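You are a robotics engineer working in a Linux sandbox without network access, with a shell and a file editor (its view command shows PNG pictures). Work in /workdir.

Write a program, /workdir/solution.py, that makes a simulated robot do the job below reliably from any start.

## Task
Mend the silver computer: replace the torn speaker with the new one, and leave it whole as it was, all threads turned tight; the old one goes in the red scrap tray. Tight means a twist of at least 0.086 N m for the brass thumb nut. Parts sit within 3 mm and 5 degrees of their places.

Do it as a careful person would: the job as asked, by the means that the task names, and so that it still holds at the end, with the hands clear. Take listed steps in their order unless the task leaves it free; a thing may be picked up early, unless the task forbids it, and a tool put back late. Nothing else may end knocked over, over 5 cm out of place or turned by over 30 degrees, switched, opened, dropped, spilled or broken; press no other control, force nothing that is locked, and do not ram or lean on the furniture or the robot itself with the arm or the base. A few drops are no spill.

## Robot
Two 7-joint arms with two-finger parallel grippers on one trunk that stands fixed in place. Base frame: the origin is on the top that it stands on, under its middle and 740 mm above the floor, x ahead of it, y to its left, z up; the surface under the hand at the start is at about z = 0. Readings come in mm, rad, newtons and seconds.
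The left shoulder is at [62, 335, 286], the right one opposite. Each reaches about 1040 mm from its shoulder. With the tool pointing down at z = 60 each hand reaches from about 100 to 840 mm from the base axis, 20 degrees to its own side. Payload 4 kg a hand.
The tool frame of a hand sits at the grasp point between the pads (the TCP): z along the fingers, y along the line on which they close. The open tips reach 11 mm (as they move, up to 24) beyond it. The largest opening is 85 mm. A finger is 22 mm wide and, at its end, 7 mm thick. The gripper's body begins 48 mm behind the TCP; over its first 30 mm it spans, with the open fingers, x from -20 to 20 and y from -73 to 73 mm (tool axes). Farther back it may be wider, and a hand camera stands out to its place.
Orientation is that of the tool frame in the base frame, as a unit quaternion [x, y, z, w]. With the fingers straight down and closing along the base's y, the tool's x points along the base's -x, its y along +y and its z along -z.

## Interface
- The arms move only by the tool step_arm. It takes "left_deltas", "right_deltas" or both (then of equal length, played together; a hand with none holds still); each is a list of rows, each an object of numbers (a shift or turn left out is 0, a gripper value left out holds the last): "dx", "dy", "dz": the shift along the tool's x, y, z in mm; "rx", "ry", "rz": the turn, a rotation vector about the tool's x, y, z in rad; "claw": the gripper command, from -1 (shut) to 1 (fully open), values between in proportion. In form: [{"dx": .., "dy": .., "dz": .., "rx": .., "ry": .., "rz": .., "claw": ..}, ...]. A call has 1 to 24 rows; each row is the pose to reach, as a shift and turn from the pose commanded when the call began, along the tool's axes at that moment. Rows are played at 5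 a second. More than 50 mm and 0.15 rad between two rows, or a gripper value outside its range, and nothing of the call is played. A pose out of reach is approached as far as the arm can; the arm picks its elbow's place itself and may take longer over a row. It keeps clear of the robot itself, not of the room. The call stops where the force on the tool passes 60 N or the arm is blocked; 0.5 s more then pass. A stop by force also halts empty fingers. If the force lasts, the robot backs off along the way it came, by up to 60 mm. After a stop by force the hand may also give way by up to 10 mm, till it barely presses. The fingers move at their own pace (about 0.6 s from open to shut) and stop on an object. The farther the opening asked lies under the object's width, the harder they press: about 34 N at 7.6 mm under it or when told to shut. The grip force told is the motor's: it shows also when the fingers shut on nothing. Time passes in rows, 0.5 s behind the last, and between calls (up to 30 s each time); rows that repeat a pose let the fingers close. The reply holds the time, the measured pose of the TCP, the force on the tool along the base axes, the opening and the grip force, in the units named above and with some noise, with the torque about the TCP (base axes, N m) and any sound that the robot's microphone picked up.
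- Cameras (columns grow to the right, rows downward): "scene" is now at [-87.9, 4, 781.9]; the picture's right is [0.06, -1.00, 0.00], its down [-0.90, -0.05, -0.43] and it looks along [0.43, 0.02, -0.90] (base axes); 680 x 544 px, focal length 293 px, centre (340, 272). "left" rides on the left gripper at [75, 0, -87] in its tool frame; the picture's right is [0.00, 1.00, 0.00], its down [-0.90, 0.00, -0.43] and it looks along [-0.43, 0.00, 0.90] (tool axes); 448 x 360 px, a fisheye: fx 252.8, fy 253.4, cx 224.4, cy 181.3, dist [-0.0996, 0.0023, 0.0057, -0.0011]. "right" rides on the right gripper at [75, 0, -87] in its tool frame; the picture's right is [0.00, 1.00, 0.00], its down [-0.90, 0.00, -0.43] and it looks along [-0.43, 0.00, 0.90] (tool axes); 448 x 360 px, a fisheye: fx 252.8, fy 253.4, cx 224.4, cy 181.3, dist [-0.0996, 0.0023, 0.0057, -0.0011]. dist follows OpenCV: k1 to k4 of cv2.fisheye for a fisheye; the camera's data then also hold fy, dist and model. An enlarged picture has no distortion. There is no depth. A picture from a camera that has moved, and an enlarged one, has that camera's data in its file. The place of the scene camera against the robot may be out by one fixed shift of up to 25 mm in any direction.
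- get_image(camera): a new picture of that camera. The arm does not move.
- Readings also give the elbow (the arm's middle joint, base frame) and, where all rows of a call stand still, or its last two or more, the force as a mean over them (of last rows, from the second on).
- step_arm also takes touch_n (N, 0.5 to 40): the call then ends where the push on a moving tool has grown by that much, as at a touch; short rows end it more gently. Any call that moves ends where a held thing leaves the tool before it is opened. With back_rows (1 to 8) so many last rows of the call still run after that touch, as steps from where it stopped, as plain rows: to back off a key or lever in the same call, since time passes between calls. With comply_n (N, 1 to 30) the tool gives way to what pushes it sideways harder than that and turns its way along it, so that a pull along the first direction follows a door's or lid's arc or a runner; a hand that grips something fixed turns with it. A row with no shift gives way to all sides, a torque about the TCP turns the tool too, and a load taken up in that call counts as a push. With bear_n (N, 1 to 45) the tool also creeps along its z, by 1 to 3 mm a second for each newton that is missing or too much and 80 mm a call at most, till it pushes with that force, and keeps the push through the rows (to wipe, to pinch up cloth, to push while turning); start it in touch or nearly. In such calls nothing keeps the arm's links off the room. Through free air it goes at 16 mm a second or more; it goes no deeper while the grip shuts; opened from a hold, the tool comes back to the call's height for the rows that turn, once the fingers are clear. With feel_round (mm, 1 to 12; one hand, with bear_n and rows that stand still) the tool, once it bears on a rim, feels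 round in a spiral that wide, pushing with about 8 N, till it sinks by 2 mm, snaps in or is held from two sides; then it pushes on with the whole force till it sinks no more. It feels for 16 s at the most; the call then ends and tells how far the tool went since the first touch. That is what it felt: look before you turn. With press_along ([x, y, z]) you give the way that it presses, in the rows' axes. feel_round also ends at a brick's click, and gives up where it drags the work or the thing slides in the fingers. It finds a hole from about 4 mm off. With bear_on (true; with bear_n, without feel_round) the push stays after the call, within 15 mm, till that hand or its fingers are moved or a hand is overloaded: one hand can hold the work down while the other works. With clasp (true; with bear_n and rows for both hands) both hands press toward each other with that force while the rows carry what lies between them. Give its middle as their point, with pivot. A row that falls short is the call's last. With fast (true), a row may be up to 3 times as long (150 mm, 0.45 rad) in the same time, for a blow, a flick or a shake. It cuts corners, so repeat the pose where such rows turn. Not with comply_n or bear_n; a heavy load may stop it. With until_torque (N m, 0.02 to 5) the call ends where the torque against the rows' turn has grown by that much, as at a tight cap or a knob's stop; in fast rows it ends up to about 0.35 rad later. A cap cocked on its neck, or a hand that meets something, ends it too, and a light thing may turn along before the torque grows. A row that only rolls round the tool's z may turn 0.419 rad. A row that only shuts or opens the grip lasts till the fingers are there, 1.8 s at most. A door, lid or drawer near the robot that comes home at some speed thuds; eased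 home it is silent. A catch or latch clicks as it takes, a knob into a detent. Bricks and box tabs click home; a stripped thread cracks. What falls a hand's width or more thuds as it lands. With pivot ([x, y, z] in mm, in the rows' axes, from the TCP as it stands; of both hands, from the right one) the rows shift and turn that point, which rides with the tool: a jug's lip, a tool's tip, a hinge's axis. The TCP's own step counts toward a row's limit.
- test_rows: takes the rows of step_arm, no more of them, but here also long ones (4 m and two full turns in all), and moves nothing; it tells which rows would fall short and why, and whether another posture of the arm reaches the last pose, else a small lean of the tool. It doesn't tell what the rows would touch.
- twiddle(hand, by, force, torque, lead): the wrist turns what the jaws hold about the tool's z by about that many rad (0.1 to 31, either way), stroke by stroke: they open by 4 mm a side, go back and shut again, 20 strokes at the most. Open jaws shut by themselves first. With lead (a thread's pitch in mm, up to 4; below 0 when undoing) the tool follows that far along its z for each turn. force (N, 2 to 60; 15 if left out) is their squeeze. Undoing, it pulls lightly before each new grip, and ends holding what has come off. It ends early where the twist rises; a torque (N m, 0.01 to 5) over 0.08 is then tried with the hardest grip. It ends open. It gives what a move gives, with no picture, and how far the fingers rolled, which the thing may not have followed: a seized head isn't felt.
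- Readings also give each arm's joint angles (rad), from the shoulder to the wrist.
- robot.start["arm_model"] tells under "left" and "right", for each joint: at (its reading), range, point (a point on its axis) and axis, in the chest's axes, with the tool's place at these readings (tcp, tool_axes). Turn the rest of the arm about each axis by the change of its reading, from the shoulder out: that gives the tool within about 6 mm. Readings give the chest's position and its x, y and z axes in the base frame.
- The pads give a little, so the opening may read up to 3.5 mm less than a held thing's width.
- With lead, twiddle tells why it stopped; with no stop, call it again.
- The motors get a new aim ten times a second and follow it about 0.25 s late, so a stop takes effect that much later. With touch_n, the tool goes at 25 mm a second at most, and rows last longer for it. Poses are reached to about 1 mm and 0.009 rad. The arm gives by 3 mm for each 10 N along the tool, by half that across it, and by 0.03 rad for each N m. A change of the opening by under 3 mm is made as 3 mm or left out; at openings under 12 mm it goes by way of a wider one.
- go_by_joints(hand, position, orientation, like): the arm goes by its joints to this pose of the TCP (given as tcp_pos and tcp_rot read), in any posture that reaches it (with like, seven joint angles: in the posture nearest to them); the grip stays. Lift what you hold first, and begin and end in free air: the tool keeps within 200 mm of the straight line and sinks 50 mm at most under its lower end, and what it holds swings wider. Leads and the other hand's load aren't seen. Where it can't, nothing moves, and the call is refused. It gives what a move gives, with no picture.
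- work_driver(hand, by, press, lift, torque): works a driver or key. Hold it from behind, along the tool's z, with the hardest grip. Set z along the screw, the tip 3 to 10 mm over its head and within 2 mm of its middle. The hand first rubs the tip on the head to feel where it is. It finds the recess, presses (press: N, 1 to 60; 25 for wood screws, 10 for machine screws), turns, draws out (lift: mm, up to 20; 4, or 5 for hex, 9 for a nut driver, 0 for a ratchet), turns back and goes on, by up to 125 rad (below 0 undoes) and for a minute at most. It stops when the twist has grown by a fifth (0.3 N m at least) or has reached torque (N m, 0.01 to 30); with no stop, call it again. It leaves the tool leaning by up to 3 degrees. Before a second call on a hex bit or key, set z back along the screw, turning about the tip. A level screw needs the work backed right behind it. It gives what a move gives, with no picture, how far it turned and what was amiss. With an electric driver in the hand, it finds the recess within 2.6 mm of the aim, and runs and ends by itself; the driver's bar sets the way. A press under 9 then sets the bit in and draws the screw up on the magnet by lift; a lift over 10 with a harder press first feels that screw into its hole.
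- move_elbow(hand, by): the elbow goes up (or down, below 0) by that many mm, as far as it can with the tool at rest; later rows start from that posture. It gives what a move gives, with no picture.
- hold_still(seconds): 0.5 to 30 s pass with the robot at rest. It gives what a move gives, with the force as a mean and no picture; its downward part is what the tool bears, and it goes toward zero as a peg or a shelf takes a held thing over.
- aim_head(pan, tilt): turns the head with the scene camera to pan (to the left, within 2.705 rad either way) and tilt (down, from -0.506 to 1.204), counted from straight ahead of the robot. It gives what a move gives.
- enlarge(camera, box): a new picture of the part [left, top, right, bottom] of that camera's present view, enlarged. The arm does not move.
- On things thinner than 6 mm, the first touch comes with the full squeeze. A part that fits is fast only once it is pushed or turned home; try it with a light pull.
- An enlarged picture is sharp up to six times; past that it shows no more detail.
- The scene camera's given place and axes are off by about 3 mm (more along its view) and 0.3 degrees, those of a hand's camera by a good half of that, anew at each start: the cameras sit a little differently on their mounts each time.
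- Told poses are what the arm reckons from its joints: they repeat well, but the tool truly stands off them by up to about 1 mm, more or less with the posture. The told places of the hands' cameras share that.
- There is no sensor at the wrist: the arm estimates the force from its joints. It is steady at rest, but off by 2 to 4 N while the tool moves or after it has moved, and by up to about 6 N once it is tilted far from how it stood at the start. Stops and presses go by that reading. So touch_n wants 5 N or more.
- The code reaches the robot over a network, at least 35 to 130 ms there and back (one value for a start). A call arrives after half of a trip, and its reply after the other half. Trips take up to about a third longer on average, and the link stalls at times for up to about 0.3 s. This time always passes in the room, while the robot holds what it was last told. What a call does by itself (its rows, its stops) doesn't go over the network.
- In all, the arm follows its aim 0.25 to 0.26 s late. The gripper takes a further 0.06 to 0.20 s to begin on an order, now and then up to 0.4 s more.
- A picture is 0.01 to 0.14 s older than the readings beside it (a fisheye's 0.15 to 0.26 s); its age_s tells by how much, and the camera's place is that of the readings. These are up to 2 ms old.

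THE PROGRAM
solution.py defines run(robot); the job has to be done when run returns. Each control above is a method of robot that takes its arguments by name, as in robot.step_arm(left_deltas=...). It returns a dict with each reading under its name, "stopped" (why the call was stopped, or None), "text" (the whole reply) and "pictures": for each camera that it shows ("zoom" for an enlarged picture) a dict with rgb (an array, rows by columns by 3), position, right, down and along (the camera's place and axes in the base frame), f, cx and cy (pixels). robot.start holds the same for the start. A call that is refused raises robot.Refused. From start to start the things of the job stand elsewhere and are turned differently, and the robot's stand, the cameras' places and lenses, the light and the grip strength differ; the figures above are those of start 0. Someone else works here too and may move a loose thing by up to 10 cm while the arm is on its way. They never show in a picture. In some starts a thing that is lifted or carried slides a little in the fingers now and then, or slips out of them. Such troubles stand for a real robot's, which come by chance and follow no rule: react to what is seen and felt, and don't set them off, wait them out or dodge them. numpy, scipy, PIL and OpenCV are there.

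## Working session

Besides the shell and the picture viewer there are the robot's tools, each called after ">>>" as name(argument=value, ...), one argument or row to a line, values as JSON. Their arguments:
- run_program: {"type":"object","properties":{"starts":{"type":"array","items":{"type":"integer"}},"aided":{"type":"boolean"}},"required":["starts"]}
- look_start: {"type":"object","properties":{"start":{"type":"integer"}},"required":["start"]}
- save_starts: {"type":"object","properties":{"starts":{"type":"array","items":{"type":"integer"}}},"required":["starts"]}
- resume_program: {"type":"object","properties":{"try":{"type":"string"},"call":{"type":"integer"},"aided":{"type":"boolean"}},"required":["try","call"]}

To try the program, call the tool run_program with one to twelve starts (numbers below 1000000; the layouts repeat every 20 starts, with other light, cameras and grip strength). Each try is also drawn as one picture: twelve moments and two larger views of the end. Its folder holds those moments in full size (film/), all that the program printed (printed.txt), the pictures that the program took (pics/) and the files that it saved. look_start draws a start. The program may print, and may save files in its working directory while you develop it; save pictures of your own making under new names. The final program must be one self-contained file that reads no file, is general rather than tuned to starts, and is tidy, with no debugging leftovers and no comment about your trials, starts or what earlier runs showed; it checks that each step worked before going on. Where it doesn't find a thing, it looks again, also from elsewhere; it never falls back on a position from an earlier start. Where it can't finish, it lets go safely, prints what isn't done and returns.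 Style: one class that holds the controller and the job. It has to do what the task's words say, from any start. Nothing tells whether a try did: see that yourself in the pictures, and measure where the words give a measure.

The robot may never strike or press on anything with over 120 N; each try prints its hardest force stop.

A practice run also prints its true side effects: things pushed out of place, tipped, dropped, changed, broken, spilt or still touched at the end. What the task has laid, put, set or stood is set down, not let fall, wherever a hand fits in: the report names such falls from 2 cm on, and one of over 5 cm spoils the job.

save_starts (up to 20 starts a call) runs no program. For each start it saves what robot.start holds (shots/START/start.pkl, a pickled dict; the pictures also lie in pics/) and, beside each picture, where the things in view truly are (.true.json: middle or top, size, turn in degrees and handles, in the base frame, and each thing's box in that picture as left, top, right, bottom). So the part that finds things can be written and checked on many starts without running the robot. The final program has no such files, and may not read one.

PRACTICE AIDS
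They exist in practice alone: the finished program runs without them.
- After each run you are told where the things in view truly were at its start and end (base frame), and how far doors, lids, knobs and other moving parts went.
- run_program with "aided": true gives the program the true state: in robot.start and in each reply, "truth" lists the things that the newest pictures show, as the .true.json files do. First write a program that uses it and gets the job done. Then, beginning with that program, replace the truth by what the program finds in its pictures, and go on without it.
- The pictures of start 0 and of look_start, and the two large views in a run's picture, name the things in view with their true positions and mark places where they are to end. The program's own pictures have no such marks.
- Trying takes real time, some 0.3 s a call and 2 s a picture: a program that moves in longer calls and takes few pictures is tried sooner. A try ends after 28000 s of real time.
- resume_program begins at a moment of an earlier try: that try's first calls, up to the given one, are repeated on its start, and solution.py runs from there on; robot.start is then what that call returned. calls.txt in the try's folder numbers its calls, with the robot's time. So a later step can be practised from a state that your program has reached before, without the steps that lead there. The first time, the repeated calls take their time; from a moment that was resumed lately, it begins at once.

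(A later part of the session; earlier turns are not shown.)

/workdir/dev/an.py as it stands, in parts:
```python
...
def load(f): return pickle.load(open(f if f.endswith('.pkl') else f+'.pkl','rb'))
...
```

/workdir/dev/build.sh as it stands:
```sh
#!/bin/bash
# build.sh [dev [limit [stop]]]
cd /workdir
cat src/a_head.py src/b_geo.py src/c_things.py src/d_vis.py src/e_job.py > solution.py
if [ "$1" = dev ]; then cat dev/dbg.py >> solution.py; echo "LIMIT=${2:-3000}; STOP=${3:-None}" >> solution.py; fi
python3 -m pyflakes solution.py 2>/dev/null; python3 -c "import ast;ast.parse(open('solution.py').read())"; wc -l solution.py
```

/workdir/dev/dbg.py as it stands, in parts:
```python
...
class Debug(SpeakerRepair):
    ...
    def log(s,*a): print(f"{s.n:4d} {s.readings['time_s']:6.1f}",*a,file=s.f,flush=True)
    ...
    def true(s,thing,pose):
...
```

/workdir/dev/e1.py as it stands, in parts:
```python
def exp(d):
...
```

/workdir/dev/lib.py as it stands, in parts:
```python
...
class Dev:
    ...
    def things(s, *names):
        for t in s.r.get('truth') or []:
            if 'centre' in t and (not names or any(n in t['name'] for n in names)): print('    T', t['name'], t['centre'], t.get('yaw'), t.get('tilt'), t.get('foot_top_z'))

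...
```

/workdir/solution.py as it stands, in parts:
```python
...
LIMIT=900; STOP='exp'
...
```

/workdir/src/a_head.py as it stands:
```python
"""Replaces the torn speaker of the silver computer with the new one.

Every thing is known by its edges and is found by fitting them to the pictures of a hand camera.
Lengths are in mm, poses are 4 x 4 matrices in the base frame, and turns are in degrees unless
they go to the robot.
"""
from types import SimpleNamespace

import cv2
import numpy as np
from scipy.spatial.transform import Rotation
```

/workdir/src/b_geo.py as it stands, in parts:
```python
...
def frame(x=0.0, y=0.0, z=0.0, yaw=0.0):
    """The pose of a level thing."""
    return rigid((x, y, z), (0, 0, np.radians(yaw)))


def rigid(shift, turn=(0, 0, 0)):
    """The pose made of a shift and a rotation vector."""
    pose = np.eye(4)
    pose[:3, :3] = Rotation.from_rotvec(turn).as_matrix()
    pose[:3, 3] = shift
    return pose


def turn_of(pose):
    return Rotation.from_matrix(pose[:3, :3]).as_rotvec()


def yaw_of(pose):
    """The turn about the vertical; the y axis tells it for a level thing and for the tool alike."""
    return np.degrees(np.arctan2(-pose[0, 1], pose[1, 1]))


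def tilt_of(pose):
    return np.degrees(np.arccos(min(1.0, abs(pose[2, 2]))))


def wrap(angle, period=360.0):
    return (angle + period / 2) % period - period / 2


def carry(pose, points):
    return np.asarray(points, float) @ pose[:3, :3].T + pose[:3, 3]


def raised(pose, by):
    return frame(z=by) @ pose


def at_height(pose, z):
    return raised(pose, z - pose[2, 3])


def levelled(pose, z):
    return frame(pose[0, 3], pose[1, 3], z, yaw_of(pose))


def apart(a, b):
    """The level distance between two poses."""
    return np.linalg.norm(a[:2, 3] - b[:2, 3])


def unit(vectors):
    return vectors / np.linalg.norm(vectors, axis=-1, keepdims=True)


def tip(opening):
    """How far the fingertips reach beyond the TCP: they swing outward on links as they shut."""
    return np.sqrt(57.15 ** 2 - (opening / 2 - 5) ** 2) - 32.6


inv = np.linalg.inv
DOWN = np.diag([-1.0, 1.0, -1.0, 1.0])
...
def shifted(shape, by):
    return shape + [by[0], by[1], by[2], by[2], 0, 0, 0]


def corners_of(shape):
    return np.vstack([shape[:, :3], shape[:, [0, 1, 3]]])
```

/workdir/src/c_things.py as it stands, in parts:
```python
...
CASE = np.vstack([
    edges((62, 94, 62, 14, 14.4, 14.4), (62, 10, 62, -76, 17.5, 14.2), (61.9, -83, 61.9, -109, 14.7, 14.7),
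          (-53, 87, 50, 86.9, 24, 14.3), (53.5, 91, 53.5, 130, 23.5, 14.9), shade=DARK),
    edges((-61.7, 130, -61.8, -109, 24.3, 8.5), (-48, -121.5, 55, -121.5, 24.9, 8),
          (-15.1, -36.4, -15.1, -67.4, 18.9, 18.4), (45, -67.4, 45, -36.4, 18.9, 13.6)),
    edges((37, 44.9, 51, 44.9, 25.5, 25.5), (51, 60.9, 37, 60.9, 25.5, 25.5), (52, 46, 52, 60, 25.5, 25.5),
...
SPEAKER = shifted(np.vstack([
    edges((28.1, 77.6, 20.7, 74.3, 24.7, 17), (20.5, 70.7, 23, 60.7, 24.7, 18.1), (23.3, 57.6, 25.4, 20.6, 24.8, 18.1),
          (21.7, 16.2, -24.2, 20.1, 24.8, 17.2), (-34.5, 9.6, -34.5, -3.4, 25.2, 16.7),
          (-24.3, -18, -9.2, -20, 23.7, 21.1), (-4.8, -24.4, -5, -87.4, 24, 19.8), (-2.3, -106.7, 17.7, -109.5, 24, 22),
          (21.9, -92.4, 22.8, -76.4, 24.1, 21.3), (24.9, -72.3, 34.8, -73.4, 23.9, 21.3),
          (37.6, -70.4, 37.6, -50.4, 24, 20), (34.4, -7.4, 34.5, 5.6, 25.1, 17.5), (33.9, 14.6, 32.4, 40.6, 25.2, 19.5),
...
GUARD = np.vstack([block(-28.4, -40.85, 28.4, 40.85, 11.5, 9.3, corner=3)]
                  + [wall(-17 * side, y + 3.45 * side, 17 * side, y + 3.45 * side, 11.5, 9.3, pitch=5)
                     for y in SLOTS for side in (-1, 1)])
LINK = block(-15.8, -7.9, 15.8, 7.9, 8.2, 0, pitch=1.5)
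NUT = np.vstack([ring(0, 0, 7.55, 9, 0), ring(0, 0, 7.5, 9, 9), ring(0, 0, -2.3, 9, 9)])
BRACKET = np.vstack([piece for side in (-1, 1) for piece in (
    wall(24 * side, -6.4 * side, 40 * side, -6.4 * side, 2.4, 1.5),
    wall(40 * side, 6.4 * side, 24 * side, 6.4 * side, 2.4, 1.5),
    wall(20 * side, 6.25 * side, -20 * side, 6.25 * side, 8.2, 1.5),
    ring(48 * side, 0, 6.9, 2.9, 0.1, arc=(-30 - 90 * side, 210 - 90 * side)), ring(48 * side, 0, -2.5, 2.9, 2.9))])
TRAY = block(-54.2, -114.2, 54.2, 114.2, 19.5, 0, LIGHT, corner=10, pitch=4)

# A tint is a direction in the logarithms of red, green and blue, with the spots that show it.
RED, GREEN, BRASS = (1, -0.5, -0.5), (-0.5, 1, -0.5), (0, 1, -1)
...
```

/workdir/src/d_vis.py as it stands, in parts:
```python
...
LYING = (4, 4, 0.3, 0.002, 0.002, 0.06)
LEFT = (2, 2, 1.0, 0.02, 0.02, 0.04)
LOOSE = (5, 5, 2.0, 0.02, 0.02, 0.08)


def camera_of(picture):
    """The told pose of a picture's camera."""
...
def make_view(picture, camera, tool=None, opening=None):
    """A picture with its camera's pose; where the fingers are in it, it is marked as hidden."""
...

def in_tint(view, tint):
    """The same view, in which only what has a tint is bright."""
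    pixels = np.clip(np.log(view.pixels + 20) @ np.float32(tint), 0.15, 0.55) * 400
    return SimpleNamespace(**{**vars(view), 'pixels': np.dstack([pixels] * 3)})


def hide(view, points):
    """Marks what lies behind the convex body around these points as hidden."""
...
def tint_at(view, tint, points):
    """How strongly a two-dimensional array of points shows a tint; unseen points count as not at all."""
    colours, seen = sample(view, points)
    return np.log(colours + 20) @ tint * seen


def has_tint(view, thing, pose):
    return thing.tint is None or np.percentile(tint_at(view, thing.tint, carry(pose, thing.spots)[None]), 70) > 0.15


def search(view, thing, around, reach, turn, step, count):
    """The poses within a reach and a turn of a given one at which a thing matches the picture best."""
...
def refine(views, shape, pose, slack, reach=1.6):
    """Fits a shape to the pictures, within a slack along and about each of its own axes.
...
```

```bash
cd /workdir; mkdir -p old; cp -r src old/src_019; python3 - <<'E'
import re
s=open('src/c_things.py').read()
i=s.index("# A tint is a direction")
s=s[:i]+'''# A tint weighs the logarithms of red, green and blue, and adds a constant. A thing shows it at its spots.
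RED, GREEN, BRASS, NOT_RED = (1, -0.5, -0.5, 0), (-0.5, 1, -0.5, 0), (0, 1, -1, 0), (-1, 0.5, 0.5, 0.3)

BOARD = 8.0
TRAY_FLOOR = 12.0
PITCH = 0.7
THREAD = 4.4
TIGHT = 0.14


def grid(xs, ys, z):
    return [(x, y, z) for x in xs for y in ys]


def make_hold(x, y, tips, yaw, width, opening=None):
    """A way to take a part: the fingertips' place and the tool's turn in its frame, and its width there."""
    return SimpleNamespace(pose=frame(x, y, tips + tip(width), yaw) @ DOWN, width=width, opening=opening or width + 11)


def make_thing(name, shape, spin=180, tint=None, spots=None, least=0.55, **facts):
    """Spin is half the turn after which it looks the same; least is how well a picture of it must match."""
    return SimpleNamespace(name=name, shape=shape, spin=spin, tint=tint, spots=spots, least=least, pose=None, lost=True,
                           **facts)


def make_part(name, shape, seat, park, holds, proud=1.5, **looks):
    """Seat and park, where it waits, are in the computer's frame.

    The first hold is the one that has room in the seat. Proud is how far above its seat the part may
    come to rest before it is pushed or turned home.
    """
    return make_thing(name, shape, seat=frame(*seat), park=frame(*park), holds=[make_hold(*hold) for hold in holds],
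                      proud=proud, seated=True, misses=0, hold=None, held=None, **looks)


def make_speaker(name, tint, park):
    holds = [(14.1, -43, 6.5, -90.5, 43, 53), (14.1, -43, 4, -90.5, 43), (-1.7, 17, 4, -90, 69),
             (26, 58, 4, -85, 10), (6.5, -78, 6, -90, 27)]
    return make_part(name, SPEAKER, (1.7, -16, 15), park, holds, tint=tint, spots=grid((-28, -18, -8), (26, 31), 10.4))


def make_bracket():
    holds = [(x, 0, tips, -180, 12.8, 24) for x, tips in ((0, 2.3), (-14, 2.3), (14, 2.3), (-34, 0.5), (34, 0.5))]
    return make_part('bracket', BRACKET, (0, 0, 25.3), (340, -460), holds, spin=90, tint=NOT_RED,
                     spots=grid((-16, -8, 0, 8, 16), (-3, 3), 8.2))


def make_nut(name, x, park):
    holds = [(0, 0, 1.7, -90, 14.5, 24)] + [(0, 0, 3, yaw, 14.5, 20) for yaw in (-180, -90, -135, -45)]
    return make_part(name, NUT, (x, 0, 28), park, holds, 5.9, spin=0, tint=BRASS, spots=grid((-3.5, 3.5), (-3.5, 3.5), 9))


def make_guard():
    holds = [(0, y, tips, -90, 56.8, opening) for y, tips, opening in ((20.2, 6.3, 69), (0, 7, 66), (-25, 7, 66), (28, 8, 64))]
    return make_part('guard', GUARD, (15, -68.7, 17), (335, -365), holds, 2.8, spin=90, tint=GREEN,
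                     spots=grid((-25, 25), (-28, 0, 28), 11.5))


def make_link():
    holds = [(0, 0, 2, -90, 31.6, 42), (0, 0, 3, -180, 15.8), (0, 0, 4.5, -90, 31.6, 38), (0, 0, 4.5, -180, 15.8, 22)]
    return make_part('link', LINK, (36, 52.85, 25.3), (245, -490), holds, 2.8, spin=90, tint=NOT_RED, least=0.7,
                     spots=grid((-12, 0, 12), (-4, 4), 8.2))

'''
open('src/c_things.py','w').write(s)

s=open('src/d_vis.py').read()
s=s.replace("LOOSE = (5, 5, 2.0, 0.02, 0.02, 0.08)\n","FALLEN = (5, 5, 4.0, 0.1, 0.1, 0.1)\n")
s=s.replace("np.clip(np.log(view.pixels + 20) @ np.float32(tint), 0.15, 0.55) * 400","np.clip(tint_of(view.pixels, tint), 0.15, 0.55) * 400")
s=s.replace('''def in_tint(view, tint):''','''def tint_of(colours, tint):
    return np.log(colours + 20) @ np.float32(tint[:3]) + tint[3]


def in_tint(view, tint):''')
s=s.replace("return np.log(colours + 20) @ tint * seen","return tint_of(colours, tint) * seen")
s=s.rstrip('\n')+'''


def look_alikes(view, shape, pose):
    """Poses at other heights and tilts, in which a shape looks about the same to this camera."""
    poses = []
    for tilt in ((0, 0, 0), (0.2, 0, 0), (-0.2, 0, 0), (0, 0.2, 0), (0, -0.2, 0)):
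        fit = refine([view], shape, pose @ rigid((0, 0, 0), tilt), (5, 5, 8, 0.03, 0.03, 0.1), 4.0)
        ray = fit.pose[:3, 3] - view.camera[:3, 3]
        if fit.match > 0.45:
            poses += [frame(*(ray / ray[2] * (z - fit.pose[2, 3]))) @ fit.pose for z in range(0, 40, 5)]
    return poses

'''
open('src/d_vis.py','w').write(s)
E
cat > src/e_job.py <<'E'

# ---------------------------------------------------------------- the robot and the job

SHOULDERS = {'left': np.array([62.0, 335.0]), 'right': np.array([62.0, -335.0])}
NEAREST, FARTHEST = 245, 685
MIDDLE_TURNS = {'left': 150, 'right': -145}
EASY_TURNS = {'left': 90, 'right': 125}
RESTS = {'left': frame(400, 540, 350, 150) @ DOWN, 'right': frame(520, -280, 220, -90) @ DOWN}
LOOKOUTS = [(260, 90), (310, -140), (430, -160), (420, 60), (360, -330), (530, -300), (230, 230)]
HOVER = 73.0
STROKE = (-290, 30)
STROKE_RISE = PITCH * (STROKE[1] - STROKE[0]) / 360


def reaches(hand, pose):
    return NEAREST <= np.linalg.norm(pose[:2, 3] - SHOULDERS[hand]) <= FARTHEST


class SpeakerRepair:
    """Takes the computer apart down to its speaker, and puts it together again with the new one."""

    def __init__(self, robot):
        self.robot, self.readings, self.hand = robot, dict(robot.start), 'left'
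        self.load, self.snapped = None, False
        self.told_mounts = {hand: inv(self.tool_of(hand)) @ camera_of(robot.start['pictures'][hand])
                            for hand in SHOULDERS}
        self.mounts = dict(self.told_mounts)
        self.aim = self.tool
        self.old = make_speaker('torn speaker', RED, (430, -420))
        self.new = make_speaker('new speaker', GREEN, (42, -238, BOARD))
        self.nuts = [make_nut('near thumb nut', -48, (205, -435)), make_nut('far thumb nut', 48, (250, -435))]
        self.clips = [make_guard(), make_link()]
        self.covers = [make_bracket(), *self.nuts, *self.clips]
        self.parts = [self.old, self.new, *self.covers]
        self.computer = make_thing('computer', CASE)
        self.tray = make_thing('scrap tray', TRAY, 90, least=0.8)
        self.bench = make_thing('bench', None)
        self.mark(self.new, False)

    # ------------------------------------------------------------ the arms

    def call(self, control, **arguments):
        reply = getattr(self.robot, control)(**arguments)
        self.readings.update(reply)
        for sound in re.findall(r'\b(snap|pop)\b', reply['text']):
            self.snapped = sound == 'snap'
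        return reply

    def tool_of(self, hand):
        return rigid(self.readings[hand + '_tcp_pos'], Rotation.from_quat(self.readings[hand + '_tcp_rot']).as_rotvec())

    @property
    def tool(self):
        return self.tool_of(self.hand)

    @property
    def opening(self):
        return self.readings[self.hand + '_opening']

    @property
    def joints(self):
        return np.array(self.readings[self.hand + '_joint angles'])

    @property
    def wrist(self):
        """The tool's turn about the vertical, counted on past half a turn as the last joint has it."""
        rough = MIDDLE_TURNS[self.hand] + np.degrees(self.joints[6]) * (1 if self.hand == 'right' else -1)
        return rough + wrap(yaw_of(self.aim) - rough)

    def play(self, rows, end, **options):
        """Plays rows that lead to a pose, and gives why they were stopped, if they were.

        Rows count from the commanded pose, which is not told. The aim follows it by reckoning. That
        drifts with the length of the way, so the aim is drawn by as much toward the measured pose.
        """
        stopped = self.call('step_arm', **{self.hand + '_deltas': rows}, **options)['stopped'] or ''
        share = min(1.0, np.linalg.norm(end[:3, 3] - self.aim[:3, 3]) / 100)
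        off = inv(end) @ self.tool
        if 'measured' in stopped or (np.linalg.norm(off[:3, 3]) > 4 and 'touch_n' not in options):
            self.aim = self.tool
        elif stopped:
            self.aim = at_height(end, self.tool[2, 3])
        else:
            self.aim = end @ rigid(share * off[:3, 3], share / 3 * turn_of(off))
        if self.load and ('left the tool' in stopped or self.opening < self.load.hold.width / 2):
            part = self.load
            self.let_go()
            raise RuntimeError(f'the {part.name} slipped out of the fingers')
        return stopped

    def follow(self, poses, opening=None, **options):
        claw = {} if opening is None else {'claw': opening / 42.5 - 1}
        for first in range(0, len(poses), 22):
            piece = poses[first:first + 22]
            rows = [dict(zip(('dx', 'dy', 'dz', 'rx', 'ry', 'rz'), map(float, [*step[:3, 3], *turn_of(step)])), **claw)
                    for step in inv(self.aim) @ piece]
            stopped = self.play(rows, piece[-1], **options)
            if stopped:
                return stopped
        return ''

    def grip(self, opening):
        self.play([{'claw': opening / 42.5 - 1}], self.aim)

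    def roll(self, wrist, **options):
        angle = float(np.radians(self.wrist - wrist))
        count = int(abs(angle) / 0.418) + 1
        rows = [{'rz': angle * (i + 1) / count} for i in range(count)]
        return self.play(rows, self.aim @ rigid((0, 0, 0), (0, 0, angle)), **options)

    def plumb(self, goal, pace=5, **options):
        """Goes up or down to a pose, on the vertical through it."""
        heights = np.linspace(self.aim[2, 3], goal[2, 3], int(abs(goal[2, 3] - self.aim[2, 3]) / pace) + 2)
        return self.follow([at_height(goal, z) for z in heights[1:]], **options)

    def lower(self, goal, force=6, beyond=3.0):
        """Goes down to a pose by touch, and gives how far above it the tool came to rest."""
        if self.aim[2, 3] < goal[2, 3] + 15 or not self.plumb(raised(goal, 12), touch_n=force + 2):
            self.plumb(raised(goal, -beyond), 1.5, touch_n=force)
        return self.tool[2, 3] - goal[2, 3]

    def rise(self):
        if self.aim[2, 3] < HOVER - 3 and self.plumb(at_height(self.aim, HOVER), touch_n=15):
            raise RuntimeError('the hand is caught')

    def travel(self, goal, opening=None):
        """Goes to a pose in free air, over everything on the bench and not too near the shoulder."""
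        self.rise()
        start, middle = self.aim, MIDDLE_TURNS[self.hand]
        turn = wrap(yaw_of(goal) - yaw_of(start))
        if abs(turn) > 20:
            turn = middle + wrap(yaw_of(goal) - middle) - self.wrist
        shift, lean = goal[:3, 3] - start[:3, 3], turn_of(inv(frame(yaw=turn) @ start) @ goal)
        count = int(max(np.linalg.norm(shift) / 30, (np.radians(abs(turn)) + np.linalg.norm(lean)) / 0.13)) + 1
        poses = []
        for share in np.linspace(0, 1, count + 1)[1:-1]:
            pose = frame(yaw=turn * share) @ start @ rigid((0, 0, 0), lean * share)
            pose[:3, 3] = start[:3, 3] + shift * share
            poses.append(self.within_reach(pose))
        for leg in np.array_split(poses + [goal] * 3, int(abs(turn) / 50) + 1):
            if count > 5:
                self.lift_elbow()
            if self.follow(leg, opening):
                raise RuntimeError(f'the {self.hand} hand was stopped on its way')
        if np.linalg.norm(self.tool[:3, 3] - goal[:3, 3]) > 6:
            raise RuntimeError(f'the {self.hand} hand did not get where it was to go')

    def within_reach(self, pose):
        out = pose[:2, 3] - SHOULDERS[self.hand]
        length = np.linalg.norm(out)
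        return frame(*unit(out) * (np.clip(length, NEAREST, FARTHEST) - length)) @ pose

    def lift_elbow(self):
        """Turning the tool swings the elbow sideways; this brings it back over the arm, away from the walls."""
        shoulder = SHOULDERS[self.hand]
        ahead, elbow = unit(self.aim[:2, 3] - shoulder), self.readings[self.hand + '_elbow'][:2] - shoulder
        if abs(ahead[0] * elbow[1] - ahead[1] * elbow[0]) > 70:
            self.call('move_elbow', hand=self.hand, by=300)
            self.aim = self.tool

    def rest(self):
        self.travel(at_height(self.aim, max(130, self.aim[2, 3])))
        self.travel(RESTS[self.hand])

    def use(self, hand):
        """Takes the hand at work out of the way, and turns the other arm's shoulder forward if it leans back."""
        if hand != self.hand:
            self.rest()
            self.hand, self.aim = hand, self.tool_of(hand)
        if self.joints[1] < 0 and self.aim[2, 3] > 200:
            self.rest()
            like = wrap(self.joints * [1, -1, 1, 1, 1, 1, 1] + [np.pi, 0, np.pi, 0, 0, 0, 0], 2 * np.pi)
            self.call('go_by_joints', hand=hand, position=self.readings[hand + '_tcp_pos'],
                      orientation=self.readings[hand + '_tcp_rot'], like=like.tolist())
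            self.aim = self.tool

    # ------------------------------------------------------------ finding things

    def look(self):
        """A picture of the hand's camera; what the hand holds is measured in it, and then hidden."""
        picture = self.call('get_image', camera=self.hand)['pictures'][self.hand]
        tool = camera_of(picture) @ inv(self.told_mounts[self.hand])
        tool[:3, 3] = self.tool[:3, 3]
        view = make_view(picture, tool @ self.mounts[self.hand], tool, self.opening)
        if self.load:
            self.measure_load(view)
            hide(view, carry(tool @ self.load.held, corners_of(self.load.shape)))
        return view

    def measure_load(self, view):
        """Finds how the held part sits: between the pads it can slide, and pitch about their line."""
        part = self.load
        axes = np.abs(part.held[:3, :3].T)
        slack = np.concatenate([axes @ [2.0, 0.5, 0.3], axes @ [0.008, 0.03, 0.012]])
        fit = refine([view], part.shape, view.tool @ part.held, slack, 2.0)
        if fit.match < 0.65:
            slides = [rigid((x, 0, z), (0, pitch, 0)) for x in (-6, -3, 0, 3, 6) for z in (0, 3, 6)
                      for pitch in (-0.16, -0.08, 0, 0.08, 0.16)]
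            fits = [refine([view], part.shape, view.tool @ slide @ part.held, slack, 2.0) for slide in slides]
            best = max(fits, key=lambda other: other.match * other.seen)
            fit = best if best.match > fit.match + 0.15 else fit
        part.lost = fit.match < 0.45
        if not part.lost:
            part.held = inv(view.tool) @ fit.pose
        return fit

    def mark(self, part, seated):
        """Notes whether a part is in the computer, whose edges change with it."""
        part.seated, shape = seated, CASE
        for other in self.parts:
            if other.seated:
                size = np.abs(other.shape[:, :2]).max(axis=0) + 2
                under = np.all(np.abs(shape[:, :2] - other.seat[:2, 3]) < size, axis=1) & (other in self.covers)
                shape = np.vstack([shape[~under], shifted(other.shape, other.seat[:3, 3])])
        self.computer.shape = shape

    def best_fit(self, thing, views, poses, slack, reach):
        """The best of the fits that begin at these poses and pass for the thing, if any does."""
        twins = [nut.pose for nut in self.nuts if thing in self.nuts and nut is not thing and not nut.lost]
        fits = [refine(views, thing.shape, pose, slack, reach) for pose in poses]
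        fits = [fit for fit in fits if fit.seen > 0.3 and fit.match > thing.least
                and any(has_tint(view, thing, fit.pose) for view in views)
                and all(apart(fit.pose, twin) > 8 for twin in twins)]
        return max(fits, key=lambda fit: fit.match * np.sqrt(fit.seen), default=None)

    def spot(self, thing, view, slack=LYING):
        """Looks for a thing about where it is believed to be, and notes its pose."""
        view = in_tint(view, RED) if thing is self.tray else view
        fit = self.best_fit(thing, [view], [thing.pose], slack, 2.0)
        if fit is None or fit.match < 0.75:
            poses = search(view, thing, thing.pose, 14, min(thing.spin, 6), 1.0, 3)
            fit = self.best_fit(thing, [view], [thing.pose] + poses, slack, 2.0)
        thing.lost = fit is None
        if thing.lost:
            raise RuntimeError(f'the {thing.name} is not where it was')
        thing.pose = fit.pose
        return fit

    def sight(self, thing, views):
        """Looks for a thing anywhere under the hand, and notes its pose if it is there.

        A part may lie on anything and lean, which shows in two pictures from places a little apart.
        """
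        views = [in_tint(view, RED) if thing is self.tray else view for view in views]
        x, y = np.mean([view.tool[:2, 3] + view.camera[:2, 3] for view in views], axis=0) / 2
        yaw = 0.0 if thing.pose is None or thing in self.nuts else yaw_of(thing.pose)
        step = np.clip(np.abs(thing.shape[:, :2]).max() / 35, 1.2, 3.0)
        heights = (4, 20) if thing in self.parts else (BOARD if thing is self.tray else 0,) * 2
        found = [(view, pose) for view, z in zip(views, heights)
                 for pose in search(view, thing, frame(x, y, z, yaw), 170, thing.spin, step, 6)]
        if thing in self.parts:
            poses = [other for view, pose in found for other in look_alikes(view, thing.shape, pose)]
            fit = self.best_fit(thing, views, poses, FALLEN, 2.5)
        else:
            fit = self.best_fit(thing, views, [pose for _, pose in found], LYING, 1.5 * step + 1)
        if fit is None or fit.seen < 0.6:
            return None
        if thing.pose is not None and apart(thing.pose, fit.pose) > 20:
            thing.misses = 0
        thing.pose, thing.lost = fit.pose, False
        for level in (0, BOARD, TRAY_FLOOR):
            if abs(fit.pose[2, 3] - level) < 2 and tilt_of(fit.pose) < 3:
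                thing.pose = levelled(fit.pose, level)
        return fit

    def seek(self, *things):
        """Looks from one place after another, the nearest first, till none of these things is lost."""
        places, last = list(LOOKOUTS), things[0].pose
        if last is not None:
            places = sorted(places + [tuple(last[:2, 3] - [0, 20])], key=lambda place: apart(frame(*place), last))
        for x, y in places:
            if any(thing.lost for thing in things):
                if self.load is None:
                    self.use('right')
                views = []
                for aside in (-45, 45):
                    self.travel(self.within_reach(frame(x + aside, y, 170, -90) @ DOWN), None if self.load else 85)
                    views.append(self.look())
                for thing in things:
                    if thing.lost:
                        self.sight(thing, views)
        missing = [thing.name for thing in things if thing.lost]
        if missing:
            raise RuntimeError(f'the {" and the ".join(missing)} could not be found')

    def hover(self, thing, place, opening=None):
        """Brings the tool, or what it holds, over a place on a thing, and gives the tool's pose for that place."""
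        def goal():
            return thing.pose @ place @ (inv(self.load.held) if self.load else np.eye(4))

        self.seek(thing)
        self.travel(at_height(goal(), max(HOVER, goal()[2, 3] + 18)), opening)
        view = self.look()
        if thing is not self.bench:
            self.spot(thing, view)
        if apart(self.aim, goal()) > 2 or np.linalg.norm(turn_of(inv(self.aim) @ goal())) > 0.03:
            self.travel(at_height(goal(), self.aim[2, 3]))
        return goal()

    def overlook(self, x, y, yaw):
        """Gives the pose at which the computer shows from a place above it."""
        self.travel(self.computer.pose @ frame(x, y, 85, yaw) @ DOWN, 85)
        return self.spot(self.computer, self.look(), (3, 3, 3, 0.002, 0.002, 0.03)).pose

    def align_camera(self, shown, true):
        """Corrects where the camera sits on the hand, by how far it has just misplaced the computer."""
        error = (shown[:3, 3] - true[:3, 3]) @ self.tool[:3, :3]
        if np.linalg.norm(error) > 8:
            raise RuntimeError('the computer has moved between two looks')
        self.mounts[self.hand] = rigid(-error) @ self.mounts[self.hand]
        self.computer.pose = true

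    def survey(self):
        """Finds the things, and from two opposite views of the computer how the camera really sits."""
        self.seek(self.computer)
        first, second = self.overlook(20, 0, 0), self.overlook(-20, 0, -180)
        middle = (first[:3, 3] + second[:3, 3]) / 2
        self.align_camera(at_height(second, middle[2]), frame(*middle[:2], 0, yaw_of(second)))
        self.bench.pose, self.bench.lost = self.computer.pose, False
        self.seek(self.new, self.tray)

    # ------------------------------------------------------------ handling parts

    def choose_hold(self, part):
        """Gives a hold for a loose part, after each miss another, and brings the hand for it into use."""
        choices = []
        for hold in part.holds:
            goal = part.pose @ hold.pose
            hand = 'right' if reaches('right', goal) or not reaches('left', goal) else 'left'
            awkward = abs(wrap(yaw_of(goal) - MIDDLE_TURNS[hand])) > EASY_TURNS[hand]
            if hold is not part.holds[0] or (hand == 'right' and not awkward):
                choices.append((hand, SimpleNamespace(**{**vars(hold), 'pose': hold.pose @ frame(yaw=180 * awkward)})))
        hand, hold = choices[part.misses % len(choices)]
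        self.use(hand)
        if hand == 'left':
            known = self.computer.pose
            self.align_camera(self.overlook(60, -60, MIDDLE_TURNS[hand]), known)
        return hold

    def fetch(self, part):
        """Takes a part from wherever it is, and lifts it clear."""
        if self.load is part:
            return
        if part.seated:
            part.hold = part.holds[0]
            goal = self.hover(self.computer, part.seat @ part.hold.pose, part.hold.opening)
            part.pose = self.computer.pose @ part.seat
        else:
            self.seek(part)
            part.hold = self.choose_hold(part)
            goal = self.hover(part, part.hold.pose, part.hold.opening)
        part.lost, part.misses = True, part.misses + 1
        if self.lower(goal, beyond=0) > 2.5:
            raise RuntimeError(f'the fingers met something on the way to the {part.name}')
        part.held = inv(part.hold.pose)
        if part in self.nuts and apart(goal, self.computer.pose @ part.seat) < 3:
            self.unscrew(part)
        else:
            self.close_on(part)
            part.held = rigid((inv(self.tool) @ goal)[:3, 3] * [1, 0, 1]) @ part.held
        self.load = part
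        self.mark(part, False)
        if self.plumb(raised(self.aim, 12), 2, touch_n=12):
            self.let_go()
            raise RuntimeError(f'the {part.name} does not come away')
        part.lost, part.misses = False, 0

    def close_on(self, part):
        self.grip(0)
        if abs(self.opening - part.hold.width) > 4:
            self.grip(part.hold.opening)
            raise RuntimeError(f'the fingers did not close on the {part.name}')

    def let_go(self):
        """Opens the fingers; the part counts as lost till it is seen again."""
        part, self.load = self.load, None
        part.pose, part.lost = self.tool @ part.held, True
        self.grip(part.hold.opening)

    def set_down(self, part, thing, places):
        """Stands the held part on the first of these places on a thing that is within reach and free."""
        for place in places:
            if reaches(self.hand, thing.pose @ place @ inv(part.held)) or place is places[-1]:
                if self.lower(self.hover(thing, place), beyond=6) < 5:
                    self.let_go()
                    part.pose = levelled(part.pose, (thing.pose @ place)[2, 3])
                    self.rise()
                    self.spot(part, self.look())
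                    return
        raise RuntimeError(f'there is no free place for the {part.name}')

    def park(self, part):
        """Lays a part aside; the new speaker is turned so that the right hand can take it as it has to."""
        turn = frame(yaw=125 - yaw_of(part.hold.pose) if part is self.new else 0)
        places = [frame(x, y) @ part.park @ turn for x, y in ((0, 0), (0, -50), (50, -50))]
        self.set_down(part, self.bench, places + [frame(68, -175, BOARD) @ turn])

    def holds_well(self, part):
        """Whether the right hand has a part as it needs it for the seat."""
        off = part.held @ part.holds[0].pose
        return (self.hand == 'right' and not part.lost and np.all(np.abs(off[:3, 3]) < [6, 3, 3.5])
                and np.linalg.norm(turn_of(off)) < 0.09)

    def present(self, part):
        """Brings a part over its seat, laying it aside to take it anew where needed, and gives the tool's goal."""
        for _ in range(4):
            self.fetch(part)
            if self.holds_well(part):
                goal = self.hover(self.computer, part.seat)
                if self.holds_well(part):
                    return goal
            self.park(part)
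        raise RuntimeError(f'the {part.name} cannot be taken as it has to')

    def pulls_free(self):
        """Pulls lightly at what is in the fingers; if that holds fast, the tool goes back."""
        start = self.aim
        if not self.plumb(raised(start, 7), 1.5, touch_n=6):
            return True
        self.plumb(at_height(self.aim, start[2, 3]))
        return False

    def unscrew(self, nut):
        """Turns a nut off its stud, stroke by stroke, and ends holding it."""
        free = (self.computer.pose @ nut.seat @ nut.holds[0].pose)[2, 3] + THREAD
        height = self.aim[2, 3]
        for _ in range(14):
            self.roll(STROKE[0])
            self.close_on(nut)
            self.roll(STROKE[1])
            height += STROKE_RISE
            if height > free - 0.3 and self.pulls_free():
                return
            self.grip(nut.hold.opening)
            self.plumb(at_height(self.aim, min(height, free)))
        raise RuntimeError(f'the {nut.name} does not come off')

    def start_thread(self, nut):
        """Turns the held nut about its own axis till its thread has caught."""
        axis = levelled(self.aim @ nut.held, 0)

        def turn_to(wrist):
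            turns = np.linspace(0, wrist - self.wrist, int(abs(wrist - self.wrist) / 7.5) + 2)[1:]
            self.follow([axis @ frame(yaw=turn) @ inv(axis) @ self.aim for turn in turns])

        for _ in range(3):
            self.plumb(raised(self.aim, -1))
            turn_to(STROKE[0])
            if not self.pulls_free():
                return
            turn_to(STROKE[1])
            self.lower(raised(self.aim, -7), 8)
        raise RuntimeError(f'the thread of the {nut.name} does not catch')

    def run_down(self, nut):
        """Spins a nut that has caught down its stud."""
        stud = self.computer.pose @ nut.seat @ nut.hold.pose
        for stroke in range(1, 7):
            self.plumb(frame(*stud[:2, 3], stud[2, 3] + THREAD - stroke * STROKE_RISE, yaw_of(self.aim)) @ DOWN)
            self.roll(STROKE[1])
            self.close_on(nut)
            stopped = self.roll(STROKE[0], until_torque=0.2)
            self.grip(nut.hold.opening)
            if stopped:
                return

    def press_home(self, clip):
        """Presses a part that lies in its seat into its catches, with the shut fingertips."""
        top = clip.pose @ frame(z=clip.shape[:, 2].max() + tip(0), yaw=-90) @ DOWN
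        top = levelled(top, top[2, 3]) @ DOWN
        self.travel(at_height(top, HOVER), 0)
        self.lower(top)
        for force in (22, 32):
            if not self.snapped:
                self.plumb(raised(self.aim, -18), 1, touch_n=force)
        self.travel(at_height(self.aim, HOVER + 10))
        self.grip(clip.hold.opening)

    def check_seat(self, part, above):
        """Looks whether a part lies in its seat, or no more than so far above it."""
        view = self.look()
        self.spot(part, view, LEFT)
        self.spot(self.computer, view)
        off = inv(self.computer.pose @ part.seat) @ part.pose
        if np.any(np.abs(off[:3, 3]) > [1.8, 1.8, above]) or np.linalg.norm(turn_of(off)) > 0.05:
            raise RuntimeError(f'the {part.name} does not sit in its seat')

    # ------------------------------------------------------------ the steps

    def take_off(self, part):
        self.fetch(part)
        self.park(part)

    def in_tray(self, part):
        inside = np.abs(carry(inv(self.tray.pose) @ part.pose, part.shape[:, :3])[:, :2]) < [53, 113]
        return inside.all() and part.pose[2, 3] < TRAY_FLOOR + 4

    def scrap(self, part):
        if not part.seated and self.load is None:
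            self.seek(part, self.tray)
            if self.in_tray(part):
                return
        self.fetch(part)
        turn = 180 * (abs(wrap(yaw_of(self.tray.pose @ part.hold.pose) - MIDDLE_TURNS[self.hand])) > 90)
        self.set_down(part, self.tray, [frame(yaw=turn) @ frame(-6, 0, TRAY_FLOOR - BOARD)])
        if not self.in_tray(part):
            raise RuntimeError(f'the {part.name} is not inside the tray')

    def fit(self, part):
        """Puts a part into its seat."""
        if part.seated:
            return
        goal = self.present(part)
        self.snapped = False
        for x, y in ((0, 0), (0, 0.9), (0, -0.9), (0.9, 0), (-0.9, 0)):
            if self.lower(frame(x, y) @ goal, 8) < part.proud:
                break
            self.plumb(raised(self.aim, 4), 4)
        else:
            self.park(part)
            raise RuntimeError(f'the {part.name} does not go into its seat')
        if part in self.nuts:
            self.start_thread(part)
            self.let_go()
            part.pose, part.lost = self.computer.pose @ part.seat, False
            self.mark(part, True)
            self.run_down(part)
            return
        self.let_go()
        self.rise()
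        self.check_seat(part, part.proud)
        if part in self.clips:
            self.press_home(part)
            self.check_seat(part, 1.5)
            if not self.snapped:
                raise RuntimeError(f'the {part.name} did not snap in')
        self.mark(part, True)

    def tighten(self, nut):
        """Turns a nut tight; a second try must find that it does not go on turning."""
        if self.aim[2, 3] > HOVER - 3:
            self.lower(raised(self.hover(self.computer, nut.seat @ nut.hold.pose, nut.hold.opening), 1), beyond=0)
        for attempt in range(6):
            reply = self.call('twiddle', hand=self.hand, by=14, lead=PITCH, force=18, torque=TIGHT)
            self.aim = self.tool
            if attempt and 'twist' in reply['text'] and abs(reply['fingers rolled']) < 0.6:
                self.rise()
                return
        self.rise()
        raise RuntimeError(f'the {nut.name} does not get tight')

    def attempt(self, step, *arguments):
        """Tries a step till it has worked, a dozen times at the most."""
        for _ in range(12):
            try:
                step(*arguments)
                return True
            except (RuntimeError, self.robot.Refused) as trouble:
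                print(f'Trouble: {trouble}.')
        return False

    def clear_hands(self):
        """Sets down what is still held, if need be on the spot, and takes the hand away."""
        if self.load is not None:
            self.park(self.load)
        self.rest()

    def run(self):
        steps = [('find the things', self.survey)]
        steps += [(f'take off the {part.name}', self.take_off, part) for part in self.covers[::-1]]
        steps += [('lay the torn speaker in the scrap tray', self.scrap, self.old)]
        for part in (self.new, *self.covers):
            steps += [(f'fit the {part.name}', self.fit, part)]
            if part in self.nuts:
                steps += [(f'tighten the {part.name}', self.tighten, part)]
        while steps and self.attempt(*steps[0][1:]):
            steps.pop(0)
        self.attempt(self.clear_hands)
        print('Not done: ' + '; '.join(step[0] for step in steps) + '.' if steps else 'The speaker is replaced.')


def run(robot):
    SpeakerRepair(robot).run()
E
sed -i 's/^from types import SimpleNamespace/import re\nfrom types import SimpleNamespace/' src/a_head.py; dev/build.sh
```

```text
1022 solution.py
```

```bash
cd /workdir; python3 - <<'E'
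s=open('src/e_job.py').read()
def rep(a,b):
    global s
    assert s.count(a)==1,(a,s.count(a)); s=s.replace(a,b)
rep('''def reaches(hand, pose):
    return NEAREST <= np.linalg.norm(pose[:2, 3] - SHOULDERS[hand]) <= FARTHEST
''','''def stretch(hand, pose):
    """The level distance of a pose from a shoulder."""
    return np.linalg.norm(pose[:2, 3] - SHOULDERS[hand])
''')
rep("(430, -420))","(440, -420))")
rep('''        if 'measured' in stopped or (np.linalg.norm(off[:3, 3]) > 4 and 'touch_n' not in options):
''','''        astray = np.linalg.norm(off[:3, 3]) > 4 or np.linalg.norm(turn_of(off)) > 0.04
        if 'measured' in stopped or (astray and 'touch_n' not in options):
''')
rep('''        out = pose[:2, 3] - SHOULDERS[self.hand]
        length = np.linalg.norm(out)
        return frame(*unit(out) * (np.clip(length, NEAREST, FARTHEST) - length)) @ pose
''','''        out, length = unit(pose[:2, 3] - SHOULDERS[self.hand]), stretch(self.hand, pose)
        return frame(*out * (np.clip(length, NEAREST, FARTHEST) - length)) @ pose
''')
rep('''        twins = [nut.pose for nut in self.nuts if thing in self.nuts and nut is not thing and not nut.lost]
''','''        twins = [self.computer.pose @ nut.seat if nut.seated else nut.pose
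                 for nut in self.nuts if thing in self.nuts and nut is not thing]
''')
rep('''                for aside in (-45, 45):
                    self.travel(self.within_reach(frame(x + aside, y, 170, -90) @ DOWN), None if self.load else 85)
''','''                for aside in (-35, 35):
                    place = self.within_reach(frame(x + aside, y - aside, 170, -90) @ DOWN)
                    self.travel(place, None if self.load else 85)
''')
rep("hand = 'right' if reaches('right', goal) or not reaches('left', goal) else 'left'","hand = 'left' if stretch('right', goal) < NEAREST and stretch('left', goal) < FARTHEST else 'right'")
rep("if reaches(self.hand, thing.pose @ place @ inv(part.held)) or place is places[-1]:\n                if self.lower(self.hover(thing, place), beyond=6) < 5:\n                    self.let_go()\n                    part.pose = levelled(part.pose, (thing.pose @ place)[2, 3])\n                    self.rise()\n                    self.spot(part, self.look())\n                    return\n",
"if stretch(self.hand, thing.pose @ place) < FARTHEST and self.lower(self.hover(thing, place), beyond=6) < 5:\n                self.let_go()\n                part.pose = levelled(part.pose, (thing.pose @ place)[2, 3])\n                self.rise()\n                self.spot(part, self.look())\n                return\n")
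rep("for stroke in range(1, 7):","for stroke in range(1, 6):")
rep('''        top = clip.pose @ frame(z=clip.shape[:, 2].max() + tip(0), yaw=-90) @ DOWN
        top = levelled(top, top[2, 3]) @ DOWN
''','''        top = self.computer.pose @ clip.seat @ frame(z=clip.shape[:, 2].max() + tip(0), yaw=-90) @ DOWN
''')
rep('''        self.travel(at_height(self.aim, HOVER + 10))
''','''        self.rise()
''')
rep("frame(-6, 0, TRAY_FLOOR - BOARD)","frame(-0.4 * part.hold.pose[0, 3], 0, TRAY_FLOOR - BOARD)")
rep('''        """Sets down what is still held, if need be on the spot, and takes the hand away."""
        if self.load is not None:
            self.park(self.load)
        self.rest()
''','''        """Sets down on the spot what is still held, and takes the hand away."""
        if self.load is not None:
            self.lower(at_height(self.aim, 20))
            self.let_go()
        self.rest()
''')
rep('''        self.attempt(self.clear_hands)
''','''        if self.load is not None:
            self.attempt(self.take_off, self.load)
        self.attempt(self.clear_hands)
''')
open('src/e_job.py','w').write(s)
E
cat > dev/dbg.py <<'E'


# ======== development only
import pickle, time, traceback, random
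def fmt(p): return 'None' if p is None else f'({p[0,3]:.1f},{p[1,3]:.1f},{p[2,3]:.1f} y{yaw_of(p):.1f} t{tilt_of(p):.1f})'
NAMES={'torn speaker':'torn speaker','new speaker':'new speaker','bracket':'speaker bracket','near thumb nut':'brass thumb nut','far thumb nut':'brass thumb nut','guard':'green speaker guard','link':'white speaker link','computer':'silver computer','scrap tray':'red scrap tray'}
DROP=0
class Debug(SpeakerRepair):
    def __init__(s, robot):
        s.f=open('log.txt','w'); s.n=0; s.t0=time.time(); s.views=[]; s.truth=[]; s.drops={}; s.rng=random.Random(int(sum(robot.start['pictures']['right']['rgb'][100:110].ravel().tolist())))
        super().__init__(robot)
    def log(s,*a): print(f"{s.n:4d} {s.readings['time_s']:6.1f}",*a,file=s.f,flush=True)
    def call(s,control,**kw):
        s.n+=1
        if s.n>2500 or time.time()-s.t0>LIMIT: raise SystemError('budget used up')
        r=super().call(control,**kw)
        if control=='get_image': s.truth=r.get('truth') or []
        e=[l[:230] for l in r['text'].split('\n') if not l.startswith(('left_','right_','left joints','right joints','chest','head','time','truth'))]
        if control!='get_image':
            o={k:(len(v) if k.endswith('deltas') else v) for k,v in kw.items()}
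            s.log('   ',control[:5],' '.join(f'{k[:7]}={v}' for k,v in o.items()),fmt(s.tool),'F',s.readings[s.hand+'_contact_force'],'o',s.opening,s.arm(),'|'.join(e).replace('the force on the tool changed by as much as was asked; the commanded pose','TOUCH'))
        return r
    def arm(s):
        S=np.append(SHOULDERS[s.hand],286); W=carry(s.tool,[0,0,-310]); E=np.array(s.readings[s.hand+'_elbow'])
        a=unit(W-S); up=unit(np.array([0,0,1])-a*a[2]); e=E-S
        return f"sw{np.degrees(np.arctan2(e@np.cross(a,up),e@up)):.0f} ey{E[1]:.0f} J"+','.join(f'{np.degrees(j):.0f}' for j in s.readings[s.hand+'_joint angles'])
    def true(s,thing,pose):
        c=[t for t in s.truth if t['name']==NAMES.get(thing.name) and 'centre' in t]
        if not c or pose is None: return ''
        t=min(c,key=lambda t:np.hypot(*(np.array(t['centre'][:2])-pose[:2,3])))
        q=frame(*t['centre'][:2],t['foot_top_z'][0],t['yaw']+90)
        if thing is s.computer: q=q@frame(-58,-59,-8)
        h=t['size'][2]/2*(thing is not s.computer)
        d=carry(pose,[0,0,h])-q[:3,3]; d[2]=pose[2,3]-q[2,3] if t['tilt']<2 else carry(pose,[0,0,h])[2]-t['centre'][2]
        return f"TRUE {fmt(q)} tilt {t['tilt']} ERR {d[0]:.1f} {d[1]:.1f} {d[2]:.1f} {wrap(yaw_of(pose)-yaw_of(q),2*thing.spin or 1e-3):.1f}"
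    def look(s):
        s.vn=len(s.views); s.views.append(None); view=super().look()
        pickle.dump(dict(picture=view.picture,camera=view.camera,tool=view.tool,opening=s.opening,truth=s.truth),open(f'v{s.vn:03d}.pkl','wb'))
        return view
    def keep(s,kind,thing,before,fit,**more):
        with open('fits.pkl','ab') as f: pickle.dump(dict(n=s.vn,kind=kind,name=thing.name,before=before,fit=fit and vars(fit),seated=[p.name for p in s.parts if p.seated],load=s.load and (s.load.name,s.load.held),poses={t.name:t.pose for t in [s.computer,s.tray,*s.parts]},**more),f)
        p=fit.pose if fit else before
        s.log(f'v{s.vn} {kind} {thing.name}', (f'{fmt(fit.pose)} seen {fit.seen:.2f} match {fit.match:.2f}' if fit else 'NOT FOUND'), s.true(thing,p))
    def spot(s,thing,view,*a):
        b=thing.pose; fit=None
        try: fit=super().spot(thing,view,*a); return fit
        finally: s.keep('spot',thing,b,fit)
    def sight(s,thing,views):
        b=thing.pose; t=time.process_time(); fit=super().sight(thing,views); s.keep('sight',thing,b,fit); s.log(f'      cpu {time.process_time()-t:.1f}'); return fit
    def measure_load(s,view):
        b=view.tool@s.load.held; fit=super().measure_load(view); s.keep('load',s.load,b,fit)
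        d=s.load.held@s.load.hold.pose; s.log('      in hand',np.round(d[:3,3],1),np.round(np.degrees(turn_of(d)),1)); return fit
    def lower(s,goal,*a,**k):
        g=super().lower(goal,*a,**k); s.log(f'  lower gap {g:.1f} off {np.round(s.tool[:2,3]-goal[:2,3],1)}'); return g
    def choose_hold(s,part):
        h=super().choose_hold(part); s.log('  hold',s.hand,fmt(h.pose),h.width,'misses',part.misses); return h
    def follow(s,poses,opening=None,**o):
        if DROP and s.load and not o and opening is None and len(poses)>3 and apart(poses[0],poses[-1])>60 and s.drops.get(s.load.name,0)<DROP and s.rng.random()<0.6:
            s.drops[s.load.name]=s.drops.get(s.load.name,0)+1
            k=s.rng.randrange(0,min(len(poses)-3,18)); piece=poses[:k+2]
            rows=[dict(zip(('dx','dy','dz','rx','ry','rz'),map(float,[*q[:3,3],*turn_of(q)]))) for q in inv(s.aim)@np.array(piece)]
            for r in rows[k:]: r['claw']=(s.load.hold.width+8)/42.5-1
            s.log('DROP',s.load.name,fmt(poses[k]))
            part=s.load; s.load=None; s.play(rows,piece[-1]); s.load=part; s.let_go()
            raise RuntimeError(f'the {part.name} was dropped on purpose')
        return super().follow(poses,opening,**o)
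    def attempt(s,step,*a):
        s.log('=====',step.__name__,*[x.name for x in a],f'real {time.time()-s.t0:.0f}')
        if STOP and (step.__name__,*[x.name for x in a])==STOP: raise SystemExit
        def wrapped(*b):
            try: step(*b)
            except Exception as e: s.log('!!!!!',repr(e)[:200]); raise
        return super().attempt(wrapped,*a)
def run(robot):
    d=Debug(robot)
    try:
        if STOP=='exp': exp(d)
        else: d.run()
    except SystemExit: pass
    print('calls',d.n,'real',round(time.time()-d.t0))
E
dev/build.sh dev 4000; nproc; python3 - <<'E'
exec(open('/workdir/dev/tk.py').read())
import time
def lv(run,n):
    p=pickle.load(open(f'/workdir/runs/{run}/v{n:03d}.pkl','rb')); v=make_view(p['picture'],p['camera'],p['tool'],p['opening']); v.truth=p['truth']; return v
class R: start=pickle.load(open('/workdir/shots/6/start.pkl','rb'))
J=SpeakerRepair(R)
b=J.covers[0]; J.computer.pose=frame(251,130)
for ns in ((23,25),(19,23),(25,27)):
    b.pose=frame(440,-120); t=time.time()
    vs=[lv('019_start6',n) for n in ns]
    f=J.sight(b,vs); print([fmt(v.tool) for v in vs], f and (fmt(f.pose),f.match), time.time()-t,[ (t['centre'],t['tilt']) for t in vs[0].truth if 'bracket' in t['name']])
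E
```

```text
1107 solution.py
2
['(387.86,-198.56,170.05 yaw -89.96 tilt 0.07)', '(429.97,-82.44,170.49 yaw -89.81 tilt 0.28)'] ('(429.07,-86.60,20.30 yaw -0.89 tilt 10.07)', np.float64(0.7884615384615384)) 4.618971586227417 [([429.0, -88.0, 26.0], 10)]
['(446.79,-129.98,170.36 yaw -89.96 tilt 0.21)', '(387.86,-198.56,170.05 yaw -89.96 tilt 0.07)'] ('(509.97,-93.91,6.28 yaw 89.75 tilt 18.55)', np.float64(0.7153846153846154)) 4.47660231590271 [([421.0, -88.0, 26.0], 10)]
['(429.97,-82.44,170.49 yaw -89.81 tilt 0.28)', '(392.36,-184.61,171.04 yaw -89.96 tilt 0.14)'] ('(428.93,-86.93,19.92 yaw -0.06 tilt 8.58)', np.float64(0.7230769230769231)) 4.276089668273926 [([429.0, -88.0, 26.0], 10)]
```

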